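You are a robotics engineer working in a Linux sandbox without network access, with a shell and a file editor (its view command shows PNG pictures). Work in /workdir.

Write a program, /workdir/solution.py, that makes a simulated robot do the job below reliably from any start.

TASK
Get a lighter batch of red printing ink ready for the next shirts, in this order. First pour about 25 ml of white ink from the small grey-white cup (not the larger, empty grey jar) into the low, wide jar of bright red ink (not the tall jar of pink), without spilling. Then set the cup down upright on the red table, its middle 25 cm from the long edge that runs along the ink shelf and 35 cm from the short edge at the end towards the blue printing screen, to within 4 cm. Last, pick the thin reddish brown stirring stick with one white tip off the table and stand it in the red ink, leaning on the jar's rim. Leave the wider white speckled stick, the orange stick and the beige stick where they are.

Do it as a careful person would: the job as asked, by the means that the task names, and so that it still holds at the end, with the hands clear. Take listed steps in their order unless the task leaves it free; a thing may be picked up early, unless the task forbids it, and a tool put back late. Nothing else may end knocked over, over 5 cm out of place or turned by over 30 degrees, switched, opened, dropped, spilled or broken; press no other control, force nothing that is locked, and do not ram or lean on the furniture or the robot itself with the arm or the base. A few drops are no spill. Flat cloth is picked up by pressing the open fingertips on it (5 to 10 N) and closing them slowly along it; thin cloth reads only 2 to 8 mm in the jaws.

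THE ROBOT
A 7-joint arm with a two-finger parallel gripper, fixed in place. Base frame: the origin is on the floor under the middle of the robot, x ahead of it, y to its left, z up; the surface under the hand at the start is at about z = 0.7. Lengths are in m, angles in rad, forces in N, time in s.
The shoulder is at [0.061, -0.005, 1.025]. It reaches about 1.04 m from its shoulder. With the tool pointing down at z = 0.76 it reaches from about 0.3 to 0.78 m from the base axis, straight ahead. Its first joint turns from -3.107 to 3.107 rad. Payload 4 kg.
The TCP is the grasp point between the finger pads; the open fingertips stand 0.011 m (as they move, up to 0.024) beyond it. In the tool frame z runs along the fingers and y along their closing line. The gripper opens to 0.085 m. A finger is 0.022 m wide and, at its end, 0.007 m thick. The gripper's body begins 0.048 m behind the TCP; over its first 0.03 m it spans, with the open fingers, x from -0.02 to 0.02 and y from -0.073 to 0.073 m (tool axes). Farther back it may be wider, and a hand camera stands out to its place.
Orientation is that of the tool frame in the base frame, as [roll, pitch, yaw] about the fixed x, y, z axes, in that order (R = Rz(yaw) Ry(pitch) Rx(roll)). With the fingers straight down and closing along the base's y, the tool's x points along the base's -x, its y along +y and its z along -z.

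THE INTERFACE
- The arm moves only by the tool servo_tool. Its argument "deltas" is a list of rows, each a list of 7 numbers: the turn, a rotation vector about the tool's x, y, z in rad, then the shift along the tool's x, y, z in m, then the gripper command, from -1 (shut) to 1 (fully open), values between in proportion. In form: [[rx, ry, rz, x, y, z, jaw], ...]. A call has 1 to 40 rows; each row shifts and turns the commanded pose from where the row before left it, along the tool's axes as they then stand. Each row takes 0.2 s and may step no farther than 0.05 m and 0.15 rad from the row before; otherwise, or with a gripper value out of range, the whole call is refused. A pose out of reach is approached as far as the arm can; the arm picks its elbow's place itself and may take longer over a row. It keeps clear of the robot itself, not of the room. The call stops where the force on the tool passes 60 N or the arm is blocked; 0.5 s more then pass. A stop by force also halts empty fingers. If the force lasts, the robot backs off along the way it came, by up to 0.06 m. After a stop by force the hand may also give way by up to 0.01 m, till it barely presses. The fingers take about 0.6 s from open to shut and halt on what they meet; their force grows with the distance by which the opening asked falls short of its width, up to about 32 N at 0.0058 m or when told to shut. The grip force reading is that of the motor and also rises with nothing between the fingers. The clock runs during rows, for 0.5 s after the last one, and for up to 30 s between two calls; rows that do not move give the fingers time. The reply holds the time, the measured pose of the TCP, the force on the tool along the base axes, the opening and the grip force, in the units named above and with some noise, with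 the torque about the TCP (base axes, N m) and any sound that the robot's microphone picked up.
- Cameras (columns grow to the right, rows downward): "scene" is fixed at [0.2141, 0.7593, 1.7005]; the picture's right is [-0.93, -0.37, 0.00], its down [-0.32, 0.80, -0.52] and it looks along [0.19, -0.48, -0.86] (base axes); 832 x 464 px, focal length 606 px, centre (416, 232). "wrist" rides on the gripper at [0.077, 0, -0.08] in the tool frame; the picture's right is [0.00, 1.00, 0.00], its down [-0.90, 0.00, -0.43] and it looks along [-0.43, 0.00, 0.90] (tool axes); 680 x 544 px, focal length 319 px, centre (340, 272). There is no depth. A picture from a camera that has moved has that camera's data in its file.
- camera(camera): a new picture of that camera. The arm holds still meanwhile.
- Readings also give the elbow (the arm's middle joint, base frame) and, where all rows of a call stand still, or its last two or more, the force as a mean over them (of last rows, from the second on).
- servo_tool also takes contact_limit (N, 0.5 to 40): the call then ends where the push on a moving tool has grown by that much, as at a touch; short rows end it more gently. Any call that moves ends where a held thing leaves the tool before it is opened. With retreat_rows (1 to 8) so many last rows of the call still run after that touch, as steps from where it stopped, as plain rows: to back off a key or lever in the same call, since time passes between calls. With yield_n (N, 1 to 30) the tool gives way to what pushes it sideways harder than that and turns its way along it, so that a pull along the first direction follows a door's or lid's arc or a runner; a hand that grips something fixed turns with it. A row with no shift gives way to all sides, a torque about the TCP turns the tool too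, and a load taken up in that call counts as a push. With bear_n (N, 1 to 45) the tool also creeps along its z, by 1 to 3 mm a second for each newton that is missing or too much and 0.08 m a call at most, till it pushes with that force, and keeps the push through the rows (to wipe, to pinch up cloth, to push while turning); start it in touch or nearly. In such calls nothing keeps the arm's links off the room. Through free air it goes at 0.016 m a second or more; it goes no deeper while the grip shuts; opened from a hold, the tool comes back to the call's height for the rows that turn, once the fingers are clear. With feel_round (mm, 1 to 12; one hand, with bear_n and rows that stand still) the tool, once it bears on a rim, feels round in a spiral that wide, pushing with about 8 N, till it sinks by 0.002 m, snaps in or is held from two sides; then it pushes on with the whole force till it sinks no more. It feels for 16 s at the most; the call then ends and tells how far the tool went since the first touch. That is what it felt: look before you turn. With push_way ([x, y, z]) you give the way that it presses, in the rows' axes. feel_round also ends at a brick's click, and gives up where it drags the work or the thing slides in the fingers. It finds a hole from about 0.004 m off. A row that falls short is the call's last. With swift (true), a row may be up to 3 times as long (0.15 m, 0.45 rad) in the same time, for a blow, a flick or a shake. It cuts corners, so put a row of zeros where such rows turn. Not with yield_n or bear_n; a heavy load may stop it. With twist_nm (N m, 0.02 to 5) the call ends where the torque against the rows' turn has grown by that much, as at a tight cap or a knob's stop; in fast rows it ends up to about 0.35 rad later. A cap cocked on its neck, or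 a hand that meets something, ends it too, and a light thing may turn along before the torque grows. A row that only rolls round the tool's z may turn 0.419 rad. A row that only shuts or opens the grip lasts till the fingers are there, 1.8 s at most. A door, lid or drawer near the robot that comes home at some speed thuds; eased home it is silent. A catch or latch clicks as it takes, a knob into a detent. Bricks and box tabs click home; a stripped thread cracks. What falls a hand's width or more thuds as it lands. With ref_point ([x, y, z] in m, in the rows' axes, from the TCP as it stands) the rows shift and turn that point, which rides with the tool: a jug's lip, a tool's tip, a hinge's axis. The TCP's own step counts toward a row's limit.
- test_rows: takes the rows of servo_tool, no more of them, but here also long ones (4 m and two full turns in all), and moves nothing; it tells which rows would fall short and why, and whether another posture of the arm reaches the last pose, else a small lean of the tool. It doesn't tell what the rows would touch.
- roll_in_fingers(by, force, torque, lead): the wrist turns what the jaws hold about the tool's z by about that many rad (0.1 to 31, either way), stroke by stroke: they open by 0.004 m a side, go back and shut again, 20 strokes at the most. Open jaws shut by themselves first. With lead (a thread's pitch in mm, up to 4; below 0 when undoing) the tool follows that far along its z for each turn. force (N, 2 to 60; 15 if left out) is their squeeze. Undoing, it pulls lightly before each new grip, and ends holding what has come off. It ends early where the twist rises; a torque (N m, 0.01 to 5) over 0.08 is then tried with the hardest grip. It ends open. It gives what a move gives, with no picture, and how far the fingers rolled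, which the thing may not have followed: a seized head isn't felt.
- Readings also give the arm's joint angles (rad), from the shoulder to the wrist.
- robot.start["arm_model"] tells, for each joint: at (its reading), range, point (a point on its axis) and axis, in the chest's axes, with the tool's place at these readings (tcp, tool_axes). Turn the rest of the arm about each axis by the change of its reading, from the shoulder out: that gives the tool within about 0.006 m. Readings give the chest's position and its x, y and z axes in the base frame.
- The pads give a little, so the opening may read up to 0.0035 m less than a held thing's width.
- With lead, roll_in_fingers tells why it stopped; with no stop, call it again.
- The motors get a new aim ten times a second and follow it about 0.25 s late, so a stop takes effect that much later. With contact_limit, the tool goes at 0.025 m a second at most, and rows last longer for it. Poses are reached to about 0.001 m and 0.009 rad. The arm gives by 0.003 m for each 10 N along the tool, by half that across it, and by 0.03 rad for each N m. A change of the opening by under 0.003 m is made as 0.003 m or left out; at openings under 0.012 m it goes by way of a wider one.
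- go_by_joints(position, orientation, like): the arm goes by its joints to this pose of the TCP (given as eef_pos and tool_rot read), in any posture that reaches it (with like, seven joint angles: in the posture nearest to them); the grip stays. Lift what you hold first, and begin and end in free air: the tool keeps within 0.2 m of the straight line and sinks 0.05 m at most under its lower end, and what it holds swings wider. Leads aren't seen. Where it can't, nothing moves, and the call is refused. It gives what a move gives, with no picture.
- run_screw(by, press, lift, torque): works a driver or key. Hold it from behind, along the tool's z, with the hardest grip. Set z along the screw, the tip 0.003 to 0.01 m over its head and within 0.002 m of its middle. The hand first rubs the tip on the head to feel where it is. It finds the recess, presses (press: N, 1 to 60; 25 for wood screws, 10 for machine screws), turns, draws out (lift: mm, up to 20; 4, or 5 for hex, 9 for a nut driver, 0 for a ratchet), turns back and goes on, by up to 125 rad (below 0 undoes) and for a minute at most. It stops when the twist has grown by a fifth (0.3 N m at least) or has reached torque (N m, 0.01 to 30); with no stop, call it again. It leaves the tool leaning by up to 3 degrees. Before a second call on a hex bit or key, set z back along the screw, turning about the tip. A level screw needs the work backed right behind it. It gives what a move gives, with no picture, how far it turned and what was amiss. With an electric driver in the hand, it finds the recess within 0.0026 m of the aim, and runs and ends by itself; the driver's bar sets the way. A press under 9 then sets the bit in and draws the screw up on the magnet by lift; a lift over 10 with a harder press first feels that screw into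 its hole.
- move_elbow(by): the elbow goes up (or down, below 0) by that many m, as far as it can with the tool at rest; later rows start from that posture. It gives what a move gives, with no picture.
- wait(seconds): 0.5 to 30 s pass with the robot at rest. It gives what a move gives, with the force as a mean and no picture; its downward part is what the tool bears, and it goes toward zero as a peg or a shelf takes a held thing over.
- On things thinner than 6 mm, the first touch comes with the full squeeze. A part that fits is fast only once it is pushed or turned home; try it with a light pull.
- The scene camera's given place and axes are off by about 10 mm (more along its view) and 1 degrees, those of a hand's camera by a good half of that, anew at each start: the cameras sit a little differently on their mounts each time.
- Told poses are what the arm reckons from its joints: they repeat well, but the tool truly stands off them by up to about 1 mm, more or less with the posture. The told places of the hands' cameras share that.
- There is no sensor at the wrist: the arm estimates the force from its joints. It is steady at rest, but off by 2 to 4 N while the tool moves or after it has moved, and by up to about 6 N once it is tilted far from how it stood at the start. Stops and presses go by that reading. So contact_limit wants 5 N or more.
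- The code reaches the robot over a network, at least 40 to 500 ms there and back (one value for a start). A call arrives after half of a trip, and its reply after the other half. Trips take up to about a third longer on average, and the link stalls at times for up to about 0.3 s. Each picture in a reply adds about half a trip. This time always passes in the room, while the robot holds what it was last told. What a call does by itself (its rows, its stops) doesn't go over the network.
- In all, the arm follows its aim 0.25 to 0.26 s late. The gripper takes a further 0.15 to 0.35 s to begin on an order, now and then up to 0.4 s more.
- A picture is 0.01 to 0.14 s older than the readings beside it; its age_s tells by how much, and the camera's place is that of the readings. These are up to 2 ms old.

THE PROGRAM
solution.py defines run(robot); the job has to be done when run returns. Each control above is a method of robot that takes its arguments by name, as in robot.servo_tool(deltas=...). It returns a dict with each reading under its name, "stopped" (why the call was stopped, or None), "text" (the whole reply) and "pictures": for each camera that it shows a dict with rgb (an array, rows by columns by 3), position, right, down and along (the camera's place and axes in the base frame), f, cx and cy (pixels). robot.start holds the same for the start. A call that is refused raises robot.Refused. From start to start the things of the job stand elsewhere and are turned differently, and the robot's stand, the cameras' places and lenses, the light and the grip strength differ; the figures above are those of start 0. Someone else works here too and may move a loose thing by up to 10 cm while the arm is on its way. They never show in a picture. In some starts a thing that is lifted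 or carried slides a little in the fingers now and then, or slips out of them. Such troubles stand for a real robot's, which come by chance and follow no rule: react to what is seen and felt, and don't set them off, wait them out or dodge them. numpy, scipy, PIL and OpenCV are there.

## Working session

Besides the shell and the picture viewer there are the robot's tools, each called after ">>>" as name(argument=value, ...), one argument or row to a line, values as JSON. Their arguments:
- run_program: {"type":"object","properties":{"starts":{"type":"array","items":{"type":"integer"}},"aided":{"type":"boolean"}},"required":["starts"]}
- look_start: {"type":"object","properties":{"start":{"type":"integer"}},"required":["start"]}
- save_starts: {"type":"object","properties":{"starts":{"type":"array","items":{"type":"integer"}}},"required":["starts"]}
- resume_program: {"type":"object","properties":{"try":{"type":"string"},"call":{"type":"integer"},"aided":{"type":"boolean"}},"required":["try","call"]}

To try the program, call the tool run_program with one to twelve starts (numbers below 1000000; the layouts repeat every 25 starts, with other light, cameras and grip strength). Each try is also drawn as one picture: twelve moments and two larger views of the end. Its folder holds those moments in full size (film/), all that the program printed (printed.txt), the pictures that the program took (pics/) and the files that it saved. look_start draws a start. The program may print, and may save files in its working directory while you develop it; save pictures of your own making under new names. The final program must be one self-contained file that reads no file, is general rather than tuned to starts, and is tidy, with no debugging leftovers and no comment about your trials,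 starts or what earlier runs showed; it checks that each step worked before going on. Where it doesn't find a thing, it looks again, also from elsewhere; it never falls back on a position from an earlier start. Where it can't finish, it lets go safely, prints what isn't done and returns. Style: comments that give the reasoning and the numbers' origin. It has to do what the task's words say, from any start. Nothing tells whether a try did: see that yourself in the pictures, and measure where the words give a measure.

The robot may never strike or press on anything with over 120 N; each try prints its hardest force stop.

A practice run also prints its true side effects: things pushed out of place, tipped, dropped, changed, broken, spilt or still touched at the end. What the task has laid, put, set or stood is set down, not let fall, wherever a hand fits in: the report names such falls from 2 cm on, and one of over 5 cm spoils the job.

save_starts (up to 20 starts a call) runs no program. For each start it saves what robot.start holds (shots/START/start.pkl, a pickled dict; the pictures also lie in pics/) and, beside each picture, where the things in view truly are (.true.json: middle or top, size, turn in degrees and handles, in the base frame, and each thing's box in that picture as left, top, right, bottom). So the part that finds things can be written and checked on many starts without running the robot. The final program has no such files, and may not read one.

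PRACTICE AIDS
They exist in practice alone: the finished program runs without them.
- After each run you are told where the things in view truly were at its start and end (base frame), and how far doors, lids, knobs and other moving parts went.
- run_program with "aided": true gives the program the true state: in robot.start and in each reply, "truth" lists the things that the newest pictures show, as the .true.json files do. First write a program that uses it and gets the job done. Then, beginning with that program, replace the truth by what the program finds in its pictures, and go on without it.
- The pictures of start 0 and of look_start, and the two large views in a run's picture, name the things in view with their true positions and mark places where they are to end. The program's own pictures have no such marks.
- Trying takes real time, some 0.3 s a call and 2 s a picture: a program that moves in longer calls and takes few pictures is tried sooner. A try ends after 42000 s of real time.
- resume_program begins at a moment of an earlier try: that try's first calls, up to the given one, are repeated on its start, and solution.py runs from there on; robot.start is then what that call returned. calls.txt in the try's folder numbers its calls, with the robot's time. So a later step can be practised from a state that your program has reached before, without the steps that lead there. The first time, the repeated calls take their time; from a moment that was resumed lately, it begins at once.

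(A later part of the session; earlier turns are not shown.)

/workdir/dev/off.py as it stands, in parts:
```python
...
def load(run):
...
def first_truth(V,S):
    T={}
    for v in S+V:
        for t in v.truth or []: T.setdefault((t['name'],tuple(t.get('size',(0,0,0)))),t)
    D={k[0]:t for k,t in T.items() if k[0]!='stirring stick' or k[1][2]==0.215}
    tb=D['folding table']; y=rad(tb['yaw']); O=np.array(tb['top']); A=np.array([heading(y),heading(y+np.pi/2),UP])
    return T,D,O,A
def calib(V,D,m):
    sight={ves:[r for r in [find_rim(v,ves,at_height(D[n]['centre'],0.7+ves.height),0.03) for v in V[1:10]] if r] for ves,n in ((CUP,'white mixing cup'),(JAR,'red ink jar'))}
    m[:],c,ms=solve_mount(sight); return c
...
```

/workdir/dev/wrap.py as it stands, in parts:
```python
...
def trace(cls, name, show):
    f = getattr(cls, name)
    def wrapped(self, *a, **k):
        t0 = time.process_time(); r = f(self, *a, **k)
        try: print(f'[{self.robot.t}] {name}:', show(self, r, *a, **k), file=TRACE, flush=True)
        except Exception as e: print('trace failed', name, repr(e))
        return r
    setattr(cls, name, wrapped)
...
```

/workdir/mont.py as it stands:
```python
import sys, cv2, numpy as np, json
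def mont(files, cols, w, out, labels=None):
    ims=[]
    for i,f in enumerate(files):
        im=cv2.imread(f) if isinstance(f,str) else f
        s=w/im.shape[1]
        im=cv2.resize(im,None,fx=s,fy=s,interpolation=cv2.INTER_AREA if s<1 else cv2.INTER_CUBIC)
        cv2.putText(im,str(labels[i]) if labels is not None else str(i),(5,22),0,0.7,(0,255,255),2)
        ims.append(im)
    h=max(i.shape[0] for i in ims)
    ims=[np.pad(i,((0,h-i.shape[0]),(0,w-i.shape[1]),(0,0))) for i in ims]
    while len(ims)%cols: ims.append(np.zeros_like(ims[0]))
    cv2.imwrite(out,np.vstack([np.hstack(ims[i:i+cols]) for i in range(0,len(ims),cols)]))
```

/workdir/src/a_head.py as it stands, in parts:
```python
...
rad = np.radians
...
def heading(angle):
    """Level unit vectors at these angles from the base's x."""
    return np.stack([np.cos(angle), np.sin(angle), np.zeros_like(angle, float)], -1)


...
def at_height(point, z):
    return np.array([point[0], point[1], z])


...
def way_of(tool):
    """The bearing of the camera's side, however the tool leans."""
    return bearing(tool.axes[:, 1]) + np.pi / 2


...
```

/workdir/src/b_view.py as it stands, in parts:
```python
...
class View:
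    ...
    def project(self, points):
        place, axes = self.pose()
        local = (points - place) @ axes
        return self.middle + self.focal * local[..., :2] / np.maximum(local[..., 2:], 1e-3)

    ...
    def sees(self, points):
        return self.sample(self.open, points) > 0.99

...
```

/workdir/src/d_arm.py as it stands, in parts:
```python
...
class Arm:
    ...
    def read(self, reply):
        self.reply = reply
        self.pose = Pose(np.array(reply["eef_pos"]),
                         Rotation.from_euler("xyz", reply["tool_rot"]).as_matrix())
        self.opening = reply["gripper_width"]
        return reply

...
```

```bash
cd /workdir && for s in 202 204 207 211; do echo == $s; grep -vE "^\[[0-9.]+\] (see|search):|check_tipped" runs/034_start$s/trace.txt | cut -c1-170 | tail -n +3; done; cat t85.py t66.py
```

```text
== 202
[69.3] search_stick: ([-1.9, -2.1, -2.0], 45.0, -45.0)
[75.6] choose: ('take the cup', [25], 'az', 47, 'room', 19.8, 'stretch', 0.0)
[89.5] check_cup: ('hold', [-1.4, 0.1, -20.6], 'ml', 149.2, 'w', 0.08, 39.7, ([0.6, 1.0, -0.6], 0))
[92.8] check_cup: ('hold', [-1.3, -0.1, -20.5], 'ml', 149.3, 'w', 0.08, 39.3, ([0.6, 1.3, -0.8], 0))
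[92.8] choose: ('pour', [-7, -40], 'az', 35, 'room', 16.7, 'stretch', 0.0)
[95.8] check_cup: ('hold', [-1.0, -0.3, -20.6], 'ml', 148.7, 'w', 0.08, 39.7, ([0.3, 0.4, 0.2], 0))
   over True[112.6] drain: (True, 'aim', 73.7, 'fill', 148.7)
   match 0.99   match 0.99   match 0.99   match 0.99[132.6] choose: ('set the cup down', [[-6.5, -11.3, 0.0], 12], 'az', 22, 'room', 28.1, 'stretch', 0.0)
[136.1] check_cup: ('hold', [0.2, -0.9, -19.3], 'ml', None, 'w', 0.078, 39.3, ([-1.2, 1.3, 0.1], 4))
[138.7] check_cup: ('hold', [-0.0, -0.2, -18.7], 'ml', None, 'w', 0.078, 39.1, ([-1.3, 0.7, -0.5], 4))
[141.7] stop in _run_code/attempt/set_cup_down/feel: stopped in row 9: the force on the tool changed by as much a [0.7613, 0.3023, 0.7766]
[154.2] stick_leans: False
[157.2] search_stick: ([-0.6, -1.7, -2.0], 45.2, -45.0)
[157.2] choose: ('take the stick', [57], 'az', 3, 'room', 157.0, 'stretch', 0.0)
[178.6] stick_leans: False
[181.6] search_stick: ([-1.4, -1.7, -2.0], 45.8, -44.0)
[181.6] choose: ('take the stick', [57], 'az', 0, 'room', 100.4, 'stretch', 0.0)
[193.9] stop in attempt/stand_stick/take_stick/feel: stopped in row 9: the force on the tool changed by as much a [0.674, 0.0031, 0.7246]
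[198.2] stop in attempt/stand_stick/take_stick/move: stopped in row 7: the held thing left the tool; the commande [0.6744, 0.0048, 0.7899]
[209.7] stick_leans: False
[212.9] search_stick: ([-0.7, -2.3, -5.0], 45.0, 42.0)
[212.9] choose: ('take the stick', [57], 'az', 0, 'room', 96.2, 'stretch', 0.0)
[224.4] stop in attempt/stand_stick/take_stick/feel: stopped in row 8: the force on the tool changed by as much a [0.6771, -0.0024, 0.7243]
[230.1] choose: ('stand the stick in the jar', [-37, 20], 'az', 38, 'room', 24.9, 'stretch', 0.0)
[236.3] check_stick: ('sag', 0.2, 'tilt', 90.0, (84, [-2.8, 0.3, 2.4]))
[239.9] check_stick: ('sag', 0.2, 'tilt', 47.9, (42, [-0.1, -0.8, 4.2]))
[259.5] stick_leans: True
== 204
[64.0] search_stick: ([-3.3, 0.4, -2.0], 44.9, -45.0)
[70.1] choose: ('take the cup', [44], 'az', 44, 'room', 46.8, 'stretch', 0.0)
[84.0] check_cup: ('hold', [-0.2, -0.4, -20.0], 'ml', 148.2, 'w', 0.0792, 36.4, ([-0.5, 0.6, -0.2], 0))
[87.3] check_cup: ('hold', [-0.2, -0.9, -20.1], 'ml', 148.2, 'w', 0.0792, 36.8, ([-1.0, 0.8, -0.4], 0))
[87.3] choose: ('pour', [-19, -40], 'az', 33, 'room', 15.2, 'stretch', 0.8)
[91.5] check_cup: ('hold', [0.8, -0.4, -20.2], 'ml', 147.1, 'w', 0.0792, 36.7, ([-0.8, 1.2, -0.4], 0))
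   over True[107.7] drain: (True, 'aim', 74.05, 'fill', 147.1)
   match 0.9   match 0.88   match 0.9   match 0.92[127.7] choose: ('set the cup down', [[6.5, -11.3, 0.0], 13], 'az', 23, 'room', 22.3, 'stretch', 0.0)
[130.9] check_cup: ('hold', [0.5, -1.1, -19.4], 'ml', None, 'w', 0.0792, 36.2, ([-1.0, 0.5, -0.4], 0))
[133.5] check_cup: ('hold', [0.3, -0.6, -20.3], 'ml', None, 'w', 0.0792, 36.6, ([-0.4, 1.2, -0.0], 0))
[136.7] stop in _run_code/attempt/set_cup_down/feel: stopped in row 10: the force on the tool changed by as much  [0.807, 0.3377, 0.7739]
[147.3] stick_leans: False
[149.9] search_stick: ([-2.9, -1.4, -2.0], 45.0, -45.0)
[149.9] choose: ('take the stick', [57], 'az', 6, 'room', 144.1, 'stretch', 0.0)
[161.3] stop in attempt/stand_stick/take_stick/feel: stopped in row 9: the force on the tool changed by as much a [0.648, 0.0691, 0.7234]
[167.0] choose: ('stand the stick in the jar', [-59, 20], 'az', 36, 'room', 24.5, 'stretch', 0.0)
[172.5] check_stick: ('sag', -1.1, 'tilt', 88.8, (90, [-1.7, 3.2, -1.3]))
[175.3] check_stick: ('sag', -5.9, 'tilt', 43.1, (49, [-1.0, 6.7, -2.5]))
[194.4] stick_leans: True
== 207
[66.5] search_stick: ([-1.2, -0.9, -2.0], 44.3, -45.0)
[72.6] choose: ('take the cup', [-1], 'az', 52, 'room', 20.9, 'stretch', 0.0)
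[87.5] check_cup: ('hold', [-0.2, -1.2, -20.4], 'ml', 116.0, 'w', 0.078, 28.8, ([-0.5, 1.1, -0.6], 0))
[94.7] stop in take_cup/check_cup/put_back/feel: stopped in row 4: the force on the tool changed by as much a [0.3442, 0.3897, 0.799]
[114.6] choose: ('take the cup', [-1], 'az', 52, 'room', 21.1, 'stretch', 0.0)
[129.2] check_cup: ('hold', [-0.5, -1.3, -20.2], 'ml', 115.9, 'w', 0.0775, 28.4, ([-0.6, 1.5, -0.4], 0))
[132.6] check_cup: ('hold', [-0.3, -1.3, -20.1], 'ml', 116.2, 'w', 0.0775, 28.9, ([-1.2, 1.1, -0.4], 0))
[132.6] choose: ('pour', [-6, -20], 'az', 36, 'room', 29.9, 'stretch', 0.0)
[135.0] check_cup: ('hold', [0.1, -1.5, -20.0], 'ml', 115.8, 'w', 0.0775, 29.0, ([-1.5, 1.5, -0.6], 0))
   over True[151.4] drain: (True, 'aim', 81.16, 'fill', 115.8)
   match 0.94   match 0.94   match 0.94   match 0.94[171.7] choose: ('set the cup down', [[0.0, 0.0, 0.0], 3], 'az', 23, 'room', 23.2, 'stretch', 0.0)
[175.0] check_cup: ('hold', [0.5, -1.5, -15.8], 'ml', None, 'w', 0.0772, 28.2, ([-2.6, 1.3, -1.2], 4))
[177.4] check_cup: ('hold', [-0.1, -1.2, -16.4], 'ml', None, 'w', 0.0772, 28.3, ([-2.6, 1.0, -0.6], 4))
[180.6] stop in _run_code/attempt/set_cup_down/feel: stopped in row 10: the force on the tool changed by as much  [0.6578, 0.2781, 0.7793]
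[193.0] stick_leans: False
[195.5] search_stick: ([-2.0, 0.4, -2.0], 45.0, -45.0)
[195.5] choose: ('take the stick', [57], 'az', 0, 'room', 163.9, 'stretch', 0.0)
[206.8] stop in attempt/stand_stick/take_stick/feel: stopped in row 7: the force on the tool changed by as much a [0.5069, 0.0003, 0.7233]
[212.6] choose: ('stand the stick in the jar', [-36, 0], 'az', 39, 'room', 29.3, 'stretch', 0.0)
[218.2] check_stick: ('sag', -2.2, 'tilt', 88.1, (89, [-0.8, 0.9, -1.5]))
[221.2] check_stick: ('sag', -2.8, 'tilt', 47.2, (48, [-1.6, 1.5, -0.2]))
[239.8] stick_leans: True
== 211
[63.3] search_stick: ([-3.2, -3.1, -2.0], 45.0, -45.0)
[69.7] choose: ('take the cup', [101], 'az', 48, 'room', 12.9, 'stretch', 0.0)
[83.2] check_cup: ('hold', [0.1, -0.2, -20.1], 'ml', 152.2, 'w', 0.0795, 26.5, ([-0.7, -0.3, 0.3], 0))
[90.5] stop in take_cup/check_cup/put_back/feel: stopped in row 4: the force on the tool changed by as much a [0.3217, 0.4019, 0.7999]
[108.9] choose: ('take the cup', [161], 'az', 48, 'room', 32.2, 'stretch', 0.0)
[124.3] check_cup: ('hold', [-0.0, -0.4, -21.1], 'ml', 148.2, 'w', 0.0792, 26.8, ([-0.2, -0.1, 0.2], 0))
[127.3] check_cup: ('hold', [-0.2, -0.5, -21.0], 'ml', 148.1, 'w', 0.0792, 27.0, ([-0.5, -0.3, 0.7], 0))
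[127.3] choose: ('pour', [-23, -20], 'az', 40, 'room', 29.8, 'stretch', 0.0)
[135.6] check_cup: ('hold', [0.5, 1.3, -21.1], 'ml', 149.8, 'w', 0.0792, 26.4, ([-0.9, -0.3, 0.2], 1))
   over True[150.9] drain: (True, 'aim', 68.28, 'fill', 148.1)
   match 0.98   match 0.97   match 0.98   match 0.97[171.8] check_cup: ('hold', [3.2, 1.2, -18.2], 'ml', None, 'w', 0.0777, 21.7, ([-3.9, 0.3, -0.2], 4))
  test_rows: would fall short: row 5, 6, 7, 8 (row 5: joint 7 at its end (1 is at the shoulder); short by 0.02 m and 0.209 rad; another posture of the arm reaches the las
  test_rows: would fall short: row 5, 6, 7, 8 (row 5: joint 7 at its end (1 is at the shoulder); short by 0.006 m and 0.052 rad; another posture of the arm reaches the la
[171.8] choose: ('set the cup down', [[6.5, -11.3, 0.0], 7], 'az', 27, 'room', 22.6, 'stretch', 0.0)
[175.2] check_cup: ('hold', [4.1, 1.0, -18.1], 'ml', None, 'w', 0.0777, 22.3, ([-3.4, -0.7, -0.7], 4))
[177.6] check_cup: ('hold', [3.9, 0.7, -18.1], 'ml', None, 'w', 0.0777, 22.2, ([-3.4, -0.1, -0.8], 4))
[180.5] stop in _run_code/attempt/set_cup_down/feel: stopped in row 11: the force on the tool changed by as much  [0.6692, 0.3376, 0.776]
[197.6] stick_leans: False
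[199.8] search_stick: ([-3.0, -3.1, -2.0], 45.0, -45.0)
[199.8] choose: ('take the stick', [57], 'az', 8, 'room', 163.2, 'stretch', 0.0)
[209.8] stop in attempt/stand_stick/take_stick/feel: stopped in row 8: the force on the tool changed by as much a [0.506, 0.0675, 0.7237]
[213.3] stop in attempt/stand_stick/take_stick/move: stopped in row 5: the held thing left the tool; the commande [0.5058, 0.0678, 0.7654]
[223.9] stick_leans: False
[226.6] search_stick: ([-2.3, -2.7, -2.0], 44.9, -45.0)
[226.6] choose: ('take the stick', [57], 'az', 8, 'room', 163.5, 'stretch', 0.0)
[237.0] stop in attempt/stand_stick/take_stick/feel: stopped in row 7: the force on the tool changed by as much a [0.5061, 0.0667, 0.7236]
[242.3] choose: ('stand the stick in the jar', [-53, 0], 'az', 43, 'room', 28.8, 'stretch', 10.5)
[247.8] check_stick: ('sag', 0.2, 'tilt', 90.2, (90, [-2.5, 3.4, -0.6]))
[250.3] check_stick: ('sag', 0.2, 'tilt', 47.5, (47, [-2.5, 2.7, 3.4]))
[267.9] stick_leans: True
exec(open('dev/off.py').read())
from mont import mont
run=sys.argv[1]; t0=float(sys.argv[2]); t1=float(sys.argv[3]); key=sys.argv[4] if len(sys.argv)>4 else ''
V,S,m=load(run)
ims=[];lab=[]
for v in V:
    if t0<=v.read['t']<=t1 and key in v.tag:
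        ims.append(v.rgb[...,::-1].astype(np.uint8).copy()); lab.append(f"{v.read['t']} {v.tag[-25:]}")
        print(lab[-1],[t for t in v.truth or [] if t['name']=='stirring stick' and abs(t['size'][2]-0.215)<1e-3])
mont(ims[:6],3,640,'v/m.png',lab)
exec(open('dev/off.py').read())
from mont import mont
ims=[];lab=[]
for pat in sys.argv[1:]:
  for f in sorted(glob.glob(f'runs/{pat}/log.pkl')):
    run=f.split('/')[1]
    V,S,m=load(run)
    i=[k for k,v in enumerate(V) if 'set_cup_down/check_cup' in v.tag]
    if not i: continue
    v=V[-1]
    T={t['name']:t for w in V for t in (w.truth or [])}
    if 'white mixing cup' not in T: continue
    mid=(np.array(T['white mixing cup']['centre'])+T['red ink jar']['centre'])/2
    if not v.sees(at_height(T['white mixing cup']['centre'],0.7)[None,None])[0,0]: v=V[i[-1]+1]
    c=np.clip(v.project(at_height(mid,0.7)).astype(int),[150,110],[530,434])
    ims.append(v.rgb[c[1]-110:c[1]+110,c[0]-150:c[0]+150,::-1].astype(np.uint8).copy()); lab.append(run[1:3]+' '+run[9:])
mont(ims,5,390,'v/m.png',lab)
```

```bash
cd /workdir && cat > t104.py <<'EOF'
exec(open('dev/off.py').read())
from mont import mont
ims=[];lab=[]
for run in sys.argv[1:]:
    V,S,m=load(run)
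    k=[v for v in V if 'take_cup/check_cup' in v.tag][:2]
    for v in k:
        ims.append(v.rgb[...,::-1].astype(np.uint8).copy()); lab.append(f"{run} {v.read['t']}")
        t=[t for t in v.truth if t['name']=='white mixing cup'][0]
        print(run,v.read['t'],v.read['eef_pos'],v.read['gripper_width'],v.read['gripper_force'],t['centre'],t['tilt'],np.array(v.read['eef_pos'])-t['centre']-[0,0,0.047])
mont(ims,2,640,'v/m.png',lab)
EOF
python3 t104.py 034_start207 034_start211; grep -c "does not sit" runs/0[23]*/printed.txt | grep -v ":0"
```

```text
034_start207 87.5 [0.3443, 0.3909, 0.773] 0.078 28.8 [0.345, 0.391, 0.747] 0 [-7.0e-04 -1.0e-04 -2.1e-02]
034_start207 90.9 [0.3445, 0.3896, 0.8821] 0.0772 28.8 [0.345, 0.39, 0.83] 1 [-0.0005 -0.0004  0.0051]
034_start211 83.2 [0.3215, 0.4009, 0.7742] 0.0795 26.5 [0.322, 0.401, 0.747] 0 [-0.0005 -0.0001 -0.0198]
034_start211 86.2 [0.3214, 0.4014, 0.8839] 0.0792 25.7 [0.321, 0.401, 0.831] 0 [0.0004 0.0004 0.0059]
runs/021_start108/printed.txt:1
runs/022_start110/printed.txt:1
runs/029_start127/printed.txt:1
runs/034_start207/printed.txt:1
runs/034_start211/printed.txt:1
```

```bash
cd /workdir && cat > t105.py <<'EOF'
exec(open('dev/off.py').read())
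from mont import mont
ims=[];lab=[]
for pat in sys.argv[1:]:
  for f in sorted(glob.glob(f'runs/{pat}/log.pkl')):
    run=f.split('/')[1]
    V,S,m=load(run)
    ims.append(V[-1].rgb[40:400,100:620,::-1].astype(np.uint8).copy()); lab.append(run[1:3]+' '+run[9:])
mont(ims,4,480,'v/m.png',lab)
EOF
python3 t105.py '034*'
```

```text
(no output)
```

View /workdir/v/m.png

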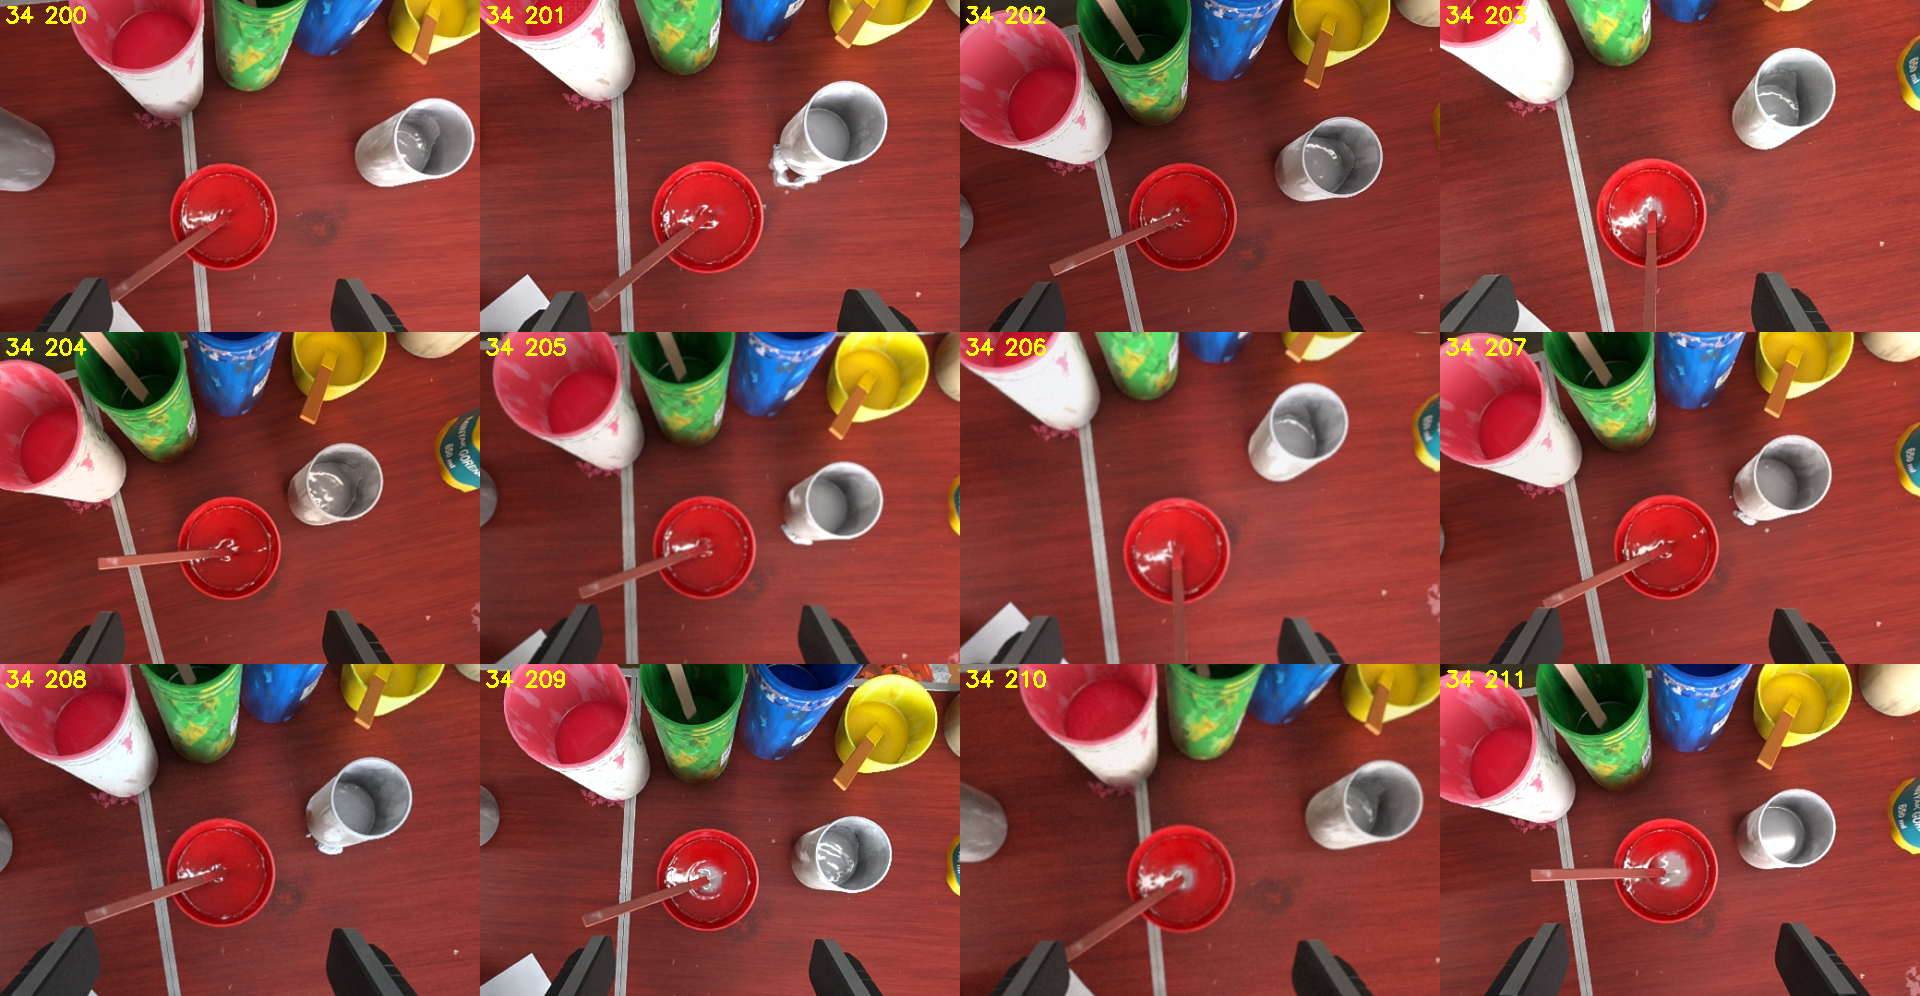

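```bash
cd /workdir && for s in 200 201 203 205 206 207 208 209 210; do echo == $s; grep -E "choose: \('(pour|set)|drain:|check_cup|stop in.*set_cup" runs/034_start$s/trace.txt | tail -7 | sed -E 's/^ +(over|match)[^[]*//' | cut -c1-150; done; cat t94.py; cat t93.py
```

```text
== 200
[97.2] choose: ('pour', [10, -20], 'az', 42, 'room', 30.2, 'stretch', 1.9)
[104.6] check_cup: ('hold', [-0.0, -0.4, -20.3], 'ml', 151.9, 'w', 0.0797, 34.2, ([0.3, 0.6, 0.1], 0))
[122.2] drain: (True, 'aim', 72.96, 'fill', 151.9)
[143.8] choose: ('set the cup down', [[-6.5, -11.3, 0.0], 22], 'az', 22, 'room', 32.5, 'stretch', 0.0)
[148.1] check_cup: ('hold', [3.2, 0.4, -18.8], 'ml', None, 'w', 0.0774, 27.9, ([-0.2, 0.6, 0.0], 1))
[151.2] check_cup: ('hold', [3.1, -0.1, -19.2], 'ml', None, 'w', 0.0774, 28.2, ([0.1, -0.0, 0.1], 2))
[154.8] stop in _run_code/attempt/set_cup_down/feel: stopped in row 10: the force on the tool changed by as much  [0.656, 0.2695, 0.7752]
== 201
[96.7] choose: ('pour', [13, -20], 'az', 45, 'room', 29.6, 'stretch', 2.1)
[101.8] check_cup: ('hold', [0.3, -0.6, -21.9], 'ml', 135.6, 'w', 0.0792, 21.0, ([-0.6, 0.3, 1.5], 0))
[118.9] drain: (True, 'aim', 76.73, 'fill', 135.3)
[139.6] choose: ('set the cup down', [[-13.0, 0.0, 0.0], 31], 'az', 31, 'room', 30.8, 'stretch', 0.0)
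[143.3] check_cup: ('hold', [-0.0, -1.0, -22.0], 'ml', None, 'w', 0.0792, 20.9, ([0.1, 0.1, 2.1], 0))
[146.1] check_cup: ('hold', [0.2, -0.4, -22.2], 'ml', None, 'w', 0.0792, 20.5, ([0.0, -0.2, 1.9], 1))
[149.5] stop in _run_code/attempt/set_cup_down/feel: stopped in row 10: the force on the tool changed by as much  [0.5778, 0.3489, 0.7739]
== 203
[100.6] choose: ('pour', [49, 0], 'az', -14, 'room', 31.3, 'stretch', 0.0)
[105.2] check_cup: ('hold', [-1.4, 0.4, -22.3], 'ml', 112.5, 'w', 0.0783, 31.0, ([0.9, 0.2, 0.6], 0))
[121.7] drain: (True, 'aim', 81.91, 'fill', 112.5)
[141.8] choose: ('set the cup down', [[-13.0, 0.0, 0.0], -14], 'az', -24, 'room', 27.4, 'stretch', 0.0)
[145.5] check_cup: ('hold', [0.4, -0.5, -20.9], 'ml', None, 'w', 0.0777, 27.2, ([0.2, -0.7, 0.3], 1))
[147.9] check_cup: ('hold', [-0.1, -1.5, -20.9], 'ml', None, 'w', 0.0777, 27.4, ([0.1, -1.3, 1.2], 1))
[151.1] stop in _run_code/attempt/set_cup_down/feel: stopped in row 10: the force on the tool changed by as much  [0.6002, -0.2699, 0.7742]
== 205
[98.8] choose: ('pour', [3, -20], 'az', 46, 'room', 29.8, 'stretch', 0.0)
[101.8] check_cup: ('hold', [-0.4, -1.0, -20.9], 'ml', 113.8, 'w', 0.0776, 25.7, ([-0.3, 1.2, -0.4], 0))
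[118.5] drain: (True, 'aim', 81.73, 'fill', 113.3)
[139.3] choose: ('set the cup down', [[0.0, 0.0, 0.0], 31], 'az', 31, 'room', 23.8, 'stretch', 0.0)
[143.0] check_cup: ('hold', [-0.5, -1.2, -20.6], 'ml', None, 'w', 0.0776, 25.5, ([-0.5, 1.3, -0.0], 0))
[145.6] check_cup: ('hold', [-0.7, -1.2, -20.8], 'ml', None, 'w', 0.0776, 26.1, ([-0.7, 0.7, -0.7], 0))
[149.2] stop in _run_code/attempt/set_cup_down/feel: stopped in row 11: the force on the tool changed by as much  [0.586, 0.3485, 0.7728]
== 206
[90.5] choose: ('pour', [-57, 0], 'az', -5, 'room', 44.4, 'stretch', 0.0)
[94.3] check_cup: ('hold', [0.4, -2.4, -20.4], 'ml', 138.1, 'w', 0.0784, 20.5, ([1.9, 0.8, 1.3], 0))
[110.0] drain: (True, 'aim', 76.1, 'fill', 138.1)
[129.0] choose: ('set the cup down', [[0.0, 0.0, 0.0], -9], 'az', -20, 'room', 24.0, 'stretch', 0.0)
[132.6] check_cup: ('hold', [2.0, -1.5, -20.4], 'ml', None, 'w', 0.0776, 19.0, ([-0.5, 2.1, 2.4], 3))
[134.8] check_cup: ('hold', [1.1, -1.4, -18.2], 'ml', None, 'w', 0.0776, 19.2, ([-0.6, 2.3, -0.6], 3))
[137.7] stop in _run_code/attempt/set_cup_down/feel: stopped in row 10: the force on the tool changed by as much  [0.616, -0.2191, 0.7761]
== 207
[132.6] choose: ('pour', [-6, -20], 'az', 36, 'room', 29.9, 'stretch', 0.0)
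[135.0] check_cup: ('hold', [0.1, -1.5, -20.0], 'ml', 115.8, 'w', 0.0775, 29.0, ([-1.5, 1.5, -0.6], 0))
[151.4] drain: (True, 'aim', 81.16, 'fill', 115.8)
[171.7] choose: ('set the cup down', [[0.0, 0.0, 0.0], 3], 'az', 23, 'room', 23.2, 'stretch', 0.0)
[175.0] check_cup: ('hold', [0.5, -1.5, -15.8], 'ml', None, 'w', 0.0772, 28.2, ([-2.6, 1.3, -1.2], 4))
[177.4] check_cup: ('hold', [-0.1, -1.2, -16.4], 'ml', None, 'w', 0.0772, 28.3, ([-2.6, 1.0, -0.6], 4))
[180.6] stop in _run_code/attempt/set_cup_down/feel: stopped in row 10: the force on the tool changed by as much  [0.6578, 0.2781, 0.7793]
== 208
[93.2] choose: ('pour', [-4, -20], 'az', 38, 'room', 29.9, 'stretch', 0.0)
[96.7] check_cup: ('hold', [0.3, -0.0, -21.4], 'ml', 143.4, 'w', 0.0785, 35.0, ([-1.2, 0.4, 0.8], 0))
[112.7] drain: (True, 'aim', 76.34, 'fill', 137.0)
[132.4] choose: ('set the cup down', [[-13.0, 0.0, 0.0], 23], 'az', 23, 'room', 31.1, 'stretch', 0.0)
[135.7] check_cup: ('hold', [2.5, -1.1, -14.7], 'ml', None, 'w', 0.0771, 32.1, ([-3.8, -0.9, 0.4], 4))
[138.2] check_cup: ('hold', [2.5, -0.8, -14.2], 'ml', None, 'w', 0.0771, 31.6, ([-3.1, -1.2, 0.5], 5))
[141.4] stop in _run_code/attempt/set_cup_down/feel: stopped in row 10: the force on the tool changed by as much  [0.6467, 0.2798, 0.782]
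== 209
[88.9] choose: ('pour', [-3, -20], 'az', 50, 'room', 28.8, 'stretch', 0.0)
[92.0] check_cup: ('hold', [0.6, 0.6, -20.6], 'ml', 137.2, 'w', 0.0783, 21.0, ([0.7, -0.4, 0.1], 0))
[109.7] drain: (True, 'aim', 76.31, 'fill', 137.1)
[129.6] choose: ('set the cup down', [[6.5, -11.3, 0.0], 44], 'az', 34, 'room', 29.3, 'stretch', 0.0)
[132.9] check_cup: ('hold', [1.9, 0.3, -19.4], 'ml', None, 'w', 0.0777, 18.9, ([0.3, -0.8, 0.8], 1))
[135.3] check_cup: ('hold', [2.0, 0.3, -19.3], 'ml', None, 'w', 0.0777, 18.8, ([0.4, -0.3, 1.0], 1))
[138.5] stop in _run_code/attempt/set_cup_down/feel: stopped in row 10: the force on the tool changed by as much  [0.5597, 0.3749, 0.7753]
== 210
[91.6] choose: ('pour', [0, -20], 'az', 42, 'room', 30.3, 'stretch', 0.0)
[99.2] check_cup: ('hold', [0.5, -0.9, -20.6], 'ml', 130.5, 'w', 0.0799, 24.9, ([0.3, 0.2, -1.1], 0))
[116.1] drain: (True, 'aim', 77.85, 'fill', 130.4)
[136.4] choose: ('set the cup down', [[0.0, 0.0, 0.0], 33], 'az', 23, 'room', 24.9, 'stretch', 0.0)
[140.8] check_cup: ('hold', [0.0, -0.7, -20.5], 'ml', None, 'w', 0.0799, 24.9, ([0.1, 0.8, -1.2], 0))
[143.6] check_cup: ('hold', [0.1, -0.6, -20.5], 'ml', None, 'w', 0.0799, 24.5, ([-0.4, 0.4, -1.2], 0))
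[147.1] stop in _run_code/attempt/set_cup_down/feel: stopped in row 11: the force on the tool changed by as much  [0.6565, 0.2766, 0.7722]
exec(open('dev/off.py').read())
from mont import mont
ims=[];lab=[]
g=lambda a:(255*(a[...,::-1]/255)**0.7).astype(np.uint8).copy()
for run in sys.argv[1:]:
    V,S,m=load(run)
    sh=[v for v in V if '/shed/' in v.tag or v.tag.startswith('shed')]
    for v in [sh[0],sh[1],sh[2],sh[-1]]:
        ims.append(g(v.rgb[130:370,200:480])); lab.append(f"{run[9:]} {v.read['t']}")
    for v in V[-2:]:
        t=[t for t in v.truth if t['name']=='white mixing cup'][0]; x,y=v.project(np.array(t['centre'])).astype(int)
        ims.append(np.pad(g(v.rgb),((99,99),(99,99),(0,0)))[y+99-75:y+99+45,x+99-70:x+99+70].copy()); lab.append('end')
mont(ims,6,300,'v/m.png',lab)
exec(open('dev/off.py').read())
from mont import mont
ims=[];lab=[]
for run in sys.argv[1:]:
    V,S,m=load(run)
    I=[k for k,v in enumerate(V) if 'set_cup_down/check_cup' in v.tag or 'set_cup_down/check_cup/check_cup' in v.tag or (v.read['t']>100 and 'check_cup' in v.tag and 'take_cup' not in v.tag and 'reach_jar' not in v.tag)][:2]
    for k in I:
        v=V[k]; ims.append((255*(v.rgb[230:430,220:460,::-1]/255)**0.7).astype(np.uint8).copy()); lab.append(f"{run[1:3]} {run[9:]} {v.read['t']}")
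    v=V[I[-1]+1]; im=(255*(v.rgb[222:322,280:400,::-1]/255)**0.7).astype(np.uint8).copy(); ims.append(im); lab.append('down')
mont(ims,6,300,'v/m.png',lab)
```

```bash
cd /workdir && cat > t106.py <<'EOF'
exec(open('dev/off.py').read())
from mont import mont
ims=[];lab=[]
g=lambda a:(255*(a[...,::-1]/255)**0.7).astype(np.uint8).copy()
for run in sys.argv[1:]:
    V,S,m=load(run)
    sh=[k for k,v in enumerate(V) if 'shed' in v.tag]
    for k in (sh[0],sh[1],sh[-1]):
        v=V[k]; ims.append(g(v.rgb[130:370,200:480])); lab.append(f"{run[9:]} {v.read['t']}")
    I=[k for k,v in enumerate(V) if 'set_cup_down/check_cup' in v.tag][:2]
    for k in I:
        v=V[k]; ims.append(g(v.rgb[190:430,200:480])); lab.append(f"{v.read['t']}")
    v=V[I[-1]+1]
    ims.append(g(v.rgb[212:332,270:410])); lab.append(f"down {v.read['t']}")
mont(ims,6,310,'v/m.png',lab)
EOF
python3 t106.py 034_start201 034_start205 034_start208 034_start200 034_start210
```

```text
(no output)
```

View /workdir/v/m.png

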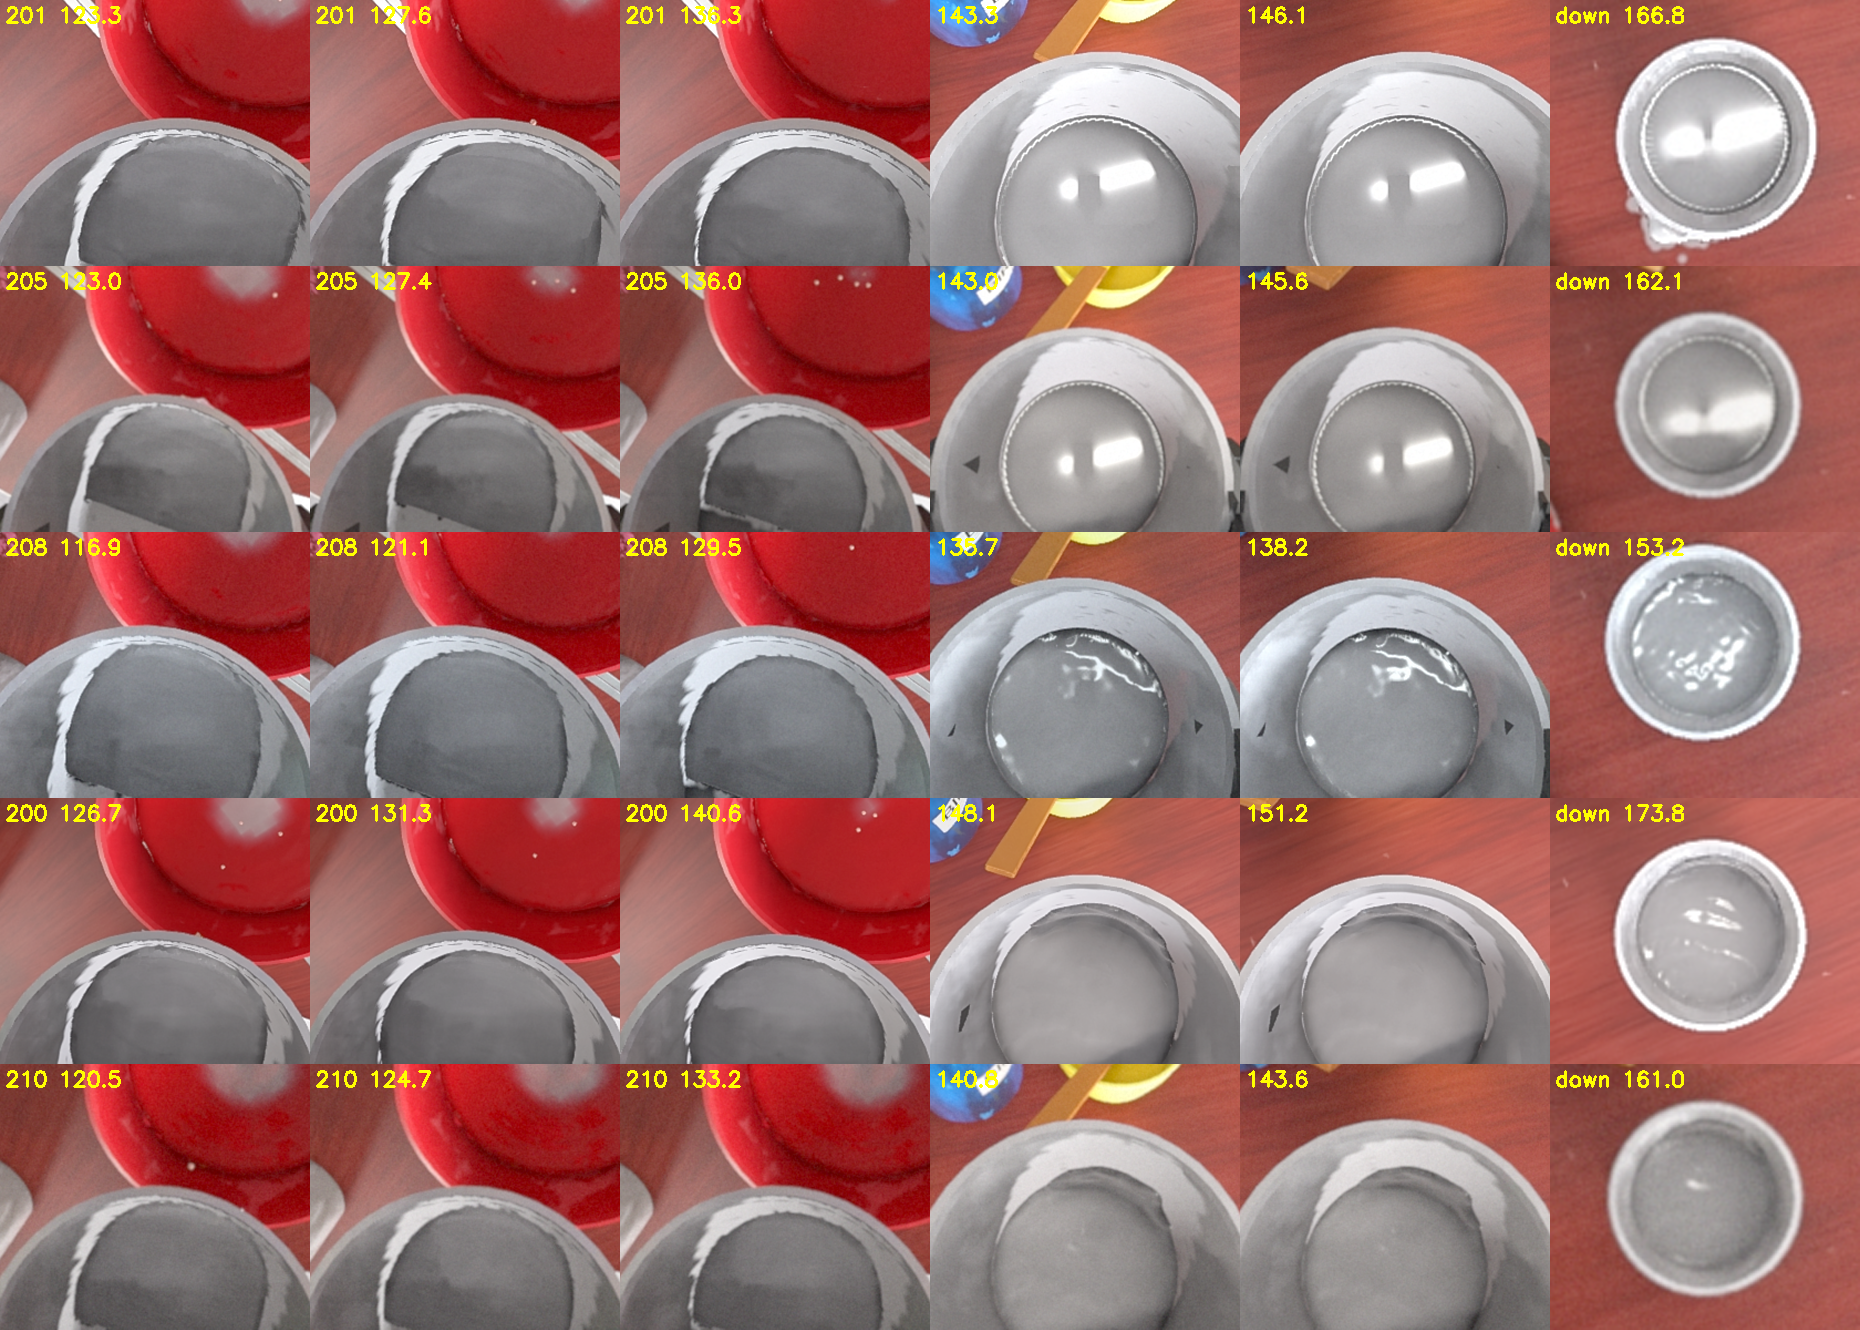

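```bash
cd /workdir && ls runs/034_start201 runs/034_start201/film && cat > t107.py <<'EOF'
exec(open('dev/off.py').read())
from mont import mont
ims=[];lab=[]
g=lambda a:(255*(a[...,::-1]/255)**0.8).astype(np.uint8).copy()
for run in sys.argv[1:]:
    V,S,m=load(run); T,D,O,A=first_truth(V,S); calib(V,D,m)
    I=[k for k,v in enumerate(V) if 'set_cup_down/check_cup' in v.tag][-1]
    way=way_of(V[I].tool)
    side=[l for l in open(f'runs/{run}/trace.txt') if "choose: ('pour'" in l][-1]; side=rad(eval(side.split("'pour', ")[1].split(']')[0]+']')[1])
    n=0
    for v in V[I+1:]:
        t=[t for t in v.truth if t['name']=='white mixing cup']
        if not t: continue
        c=at_height(t[0]['centre'],0.7)
        if not v.sees(c[None,None])[0,0]: continue
        im=g(v.rgb); x,y=v.project(c).astype(int)
        a,b=v.project(np.array([c+0.06*heading(way+side),c+0.075*heading(way+side)])).astype(int); cv2.line(im,tuple(a),tuple(b),(0,255,0),1)
        ims.append(np.pad(im,((99,99),(99,99),(0,0)))[y+99-70:y+99+70,x+99-70:x+99+70].copy()); lab.append(f"{run[9:]} {v.read['t']}"); n+=1
        if n==6: break
    while n<6: ims.append(ims[-1]*0); lab.append(''); n+=1
mont(ims,6,300,'v/m.png',lab)
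EOF
python3 t107.py 034_start201 034_start205 034_start207 034_start208
```

```text
runs/034_start201:
calls.txt
film
film.png
log.pkl
pics
printed.txt
solution.py
trace.txt

runs/034_start201/film:
00_0s.png
01_12s.png
02_32s.png
03_47s.png
04_69s.png
05_87s.png
06_108s.png
07_123s.png
08_150s.png
09_167s.png
10_199s.png
11_216s.png
```

View /workdir/v/m.png

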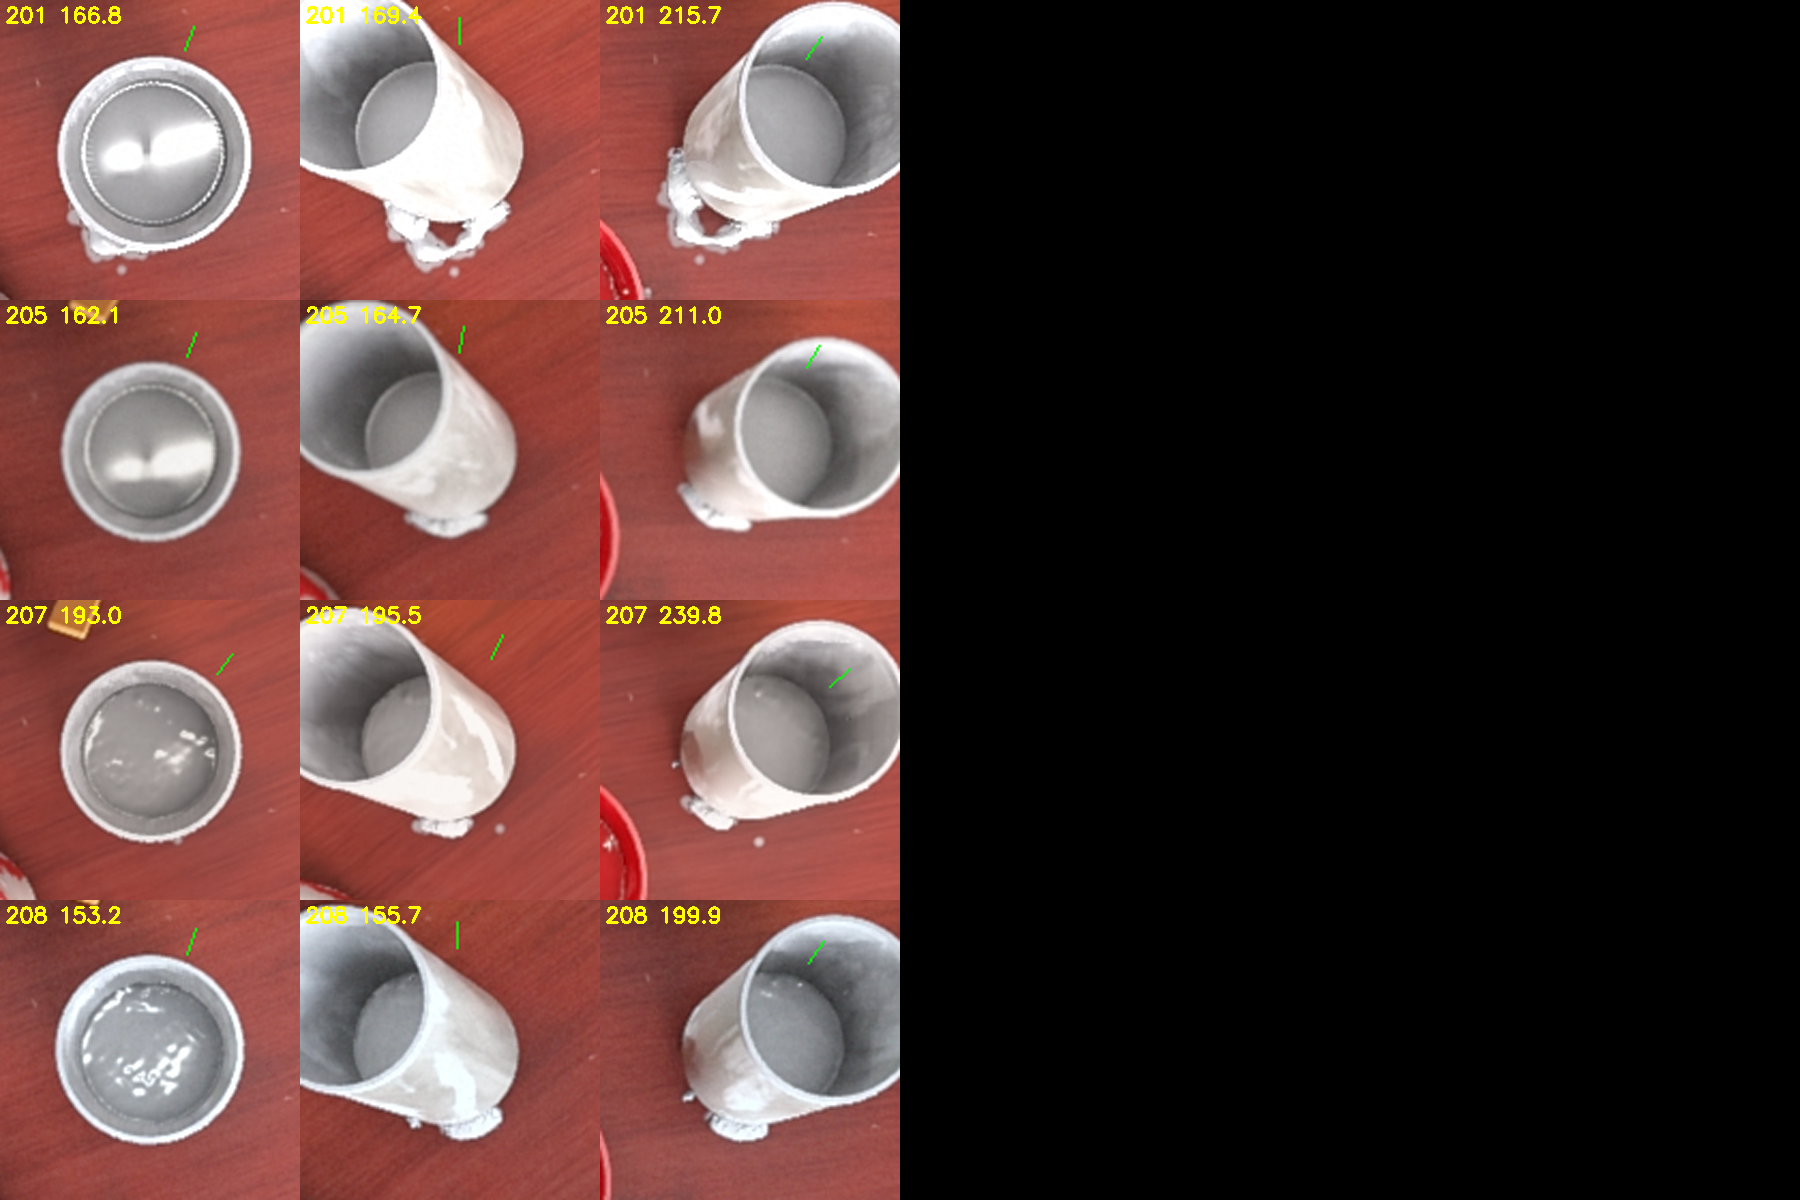

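```bash
cd /workdir && cat > t108.py <<'EOF'
exec(open('dev/off.py').read())
from mont import mont
ims=[];lab=[]
g=lambda a:(255*(a[...,::-1]/255)**0.8).astype(np.uint8).copy()
for pat in sys.argv[1:]:
  for f in sorted(glob.glob(f'runs/{pat}/log.pkl')):
    run=f.split('/')[1]
    V,S,m=load(run)
    I=[k for k,v in enumerate(V) if 'set_cup_down/check_cup' in v.tag]
    if not I: continue
    I=I[-1]; T,D,O,A=first_truth(V,S); calib(V,D,m)
    way=way_of(V[I].tool)
    side=[l for l in open(f'runs/{run}/trace.txt') if "choose: ('pour'" in l][-1]; side=rad(eval(side.split("'pour', ")[1].split(']')[0]+']')[1])
    for v in V[:I:-1]:
        t=[t for t in v.truth if t['name']=='white mixing cup']
        if not t: continue
        c=at_height(t[0]['centre'],0.7)
        if not v.sees(c[None,None])[0,0]: continue
        im=g(v.rgb); x,y=v.project(c).astype(int)
        a,b=v.project(np.array([c+0.06*heading(way+side),c+0.075*heading(way+side)])).astype(int); cv2.line(im,tuple(a),tuple(b),(0,255,0),1)
        ims.append(np.pad(im,((99,99),(99,99),(0,0)))[y+99-65:y+99+55,x+99-55:x+99+65].copy()); lab.append(f"{run[1:3]} {run[9:]}"); break
mont(ims,9,210,'v/m.png',lab); print(len(ims))
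EOF
python3 t108.py '02[1-9]*' '030*'
```

```text
40
```

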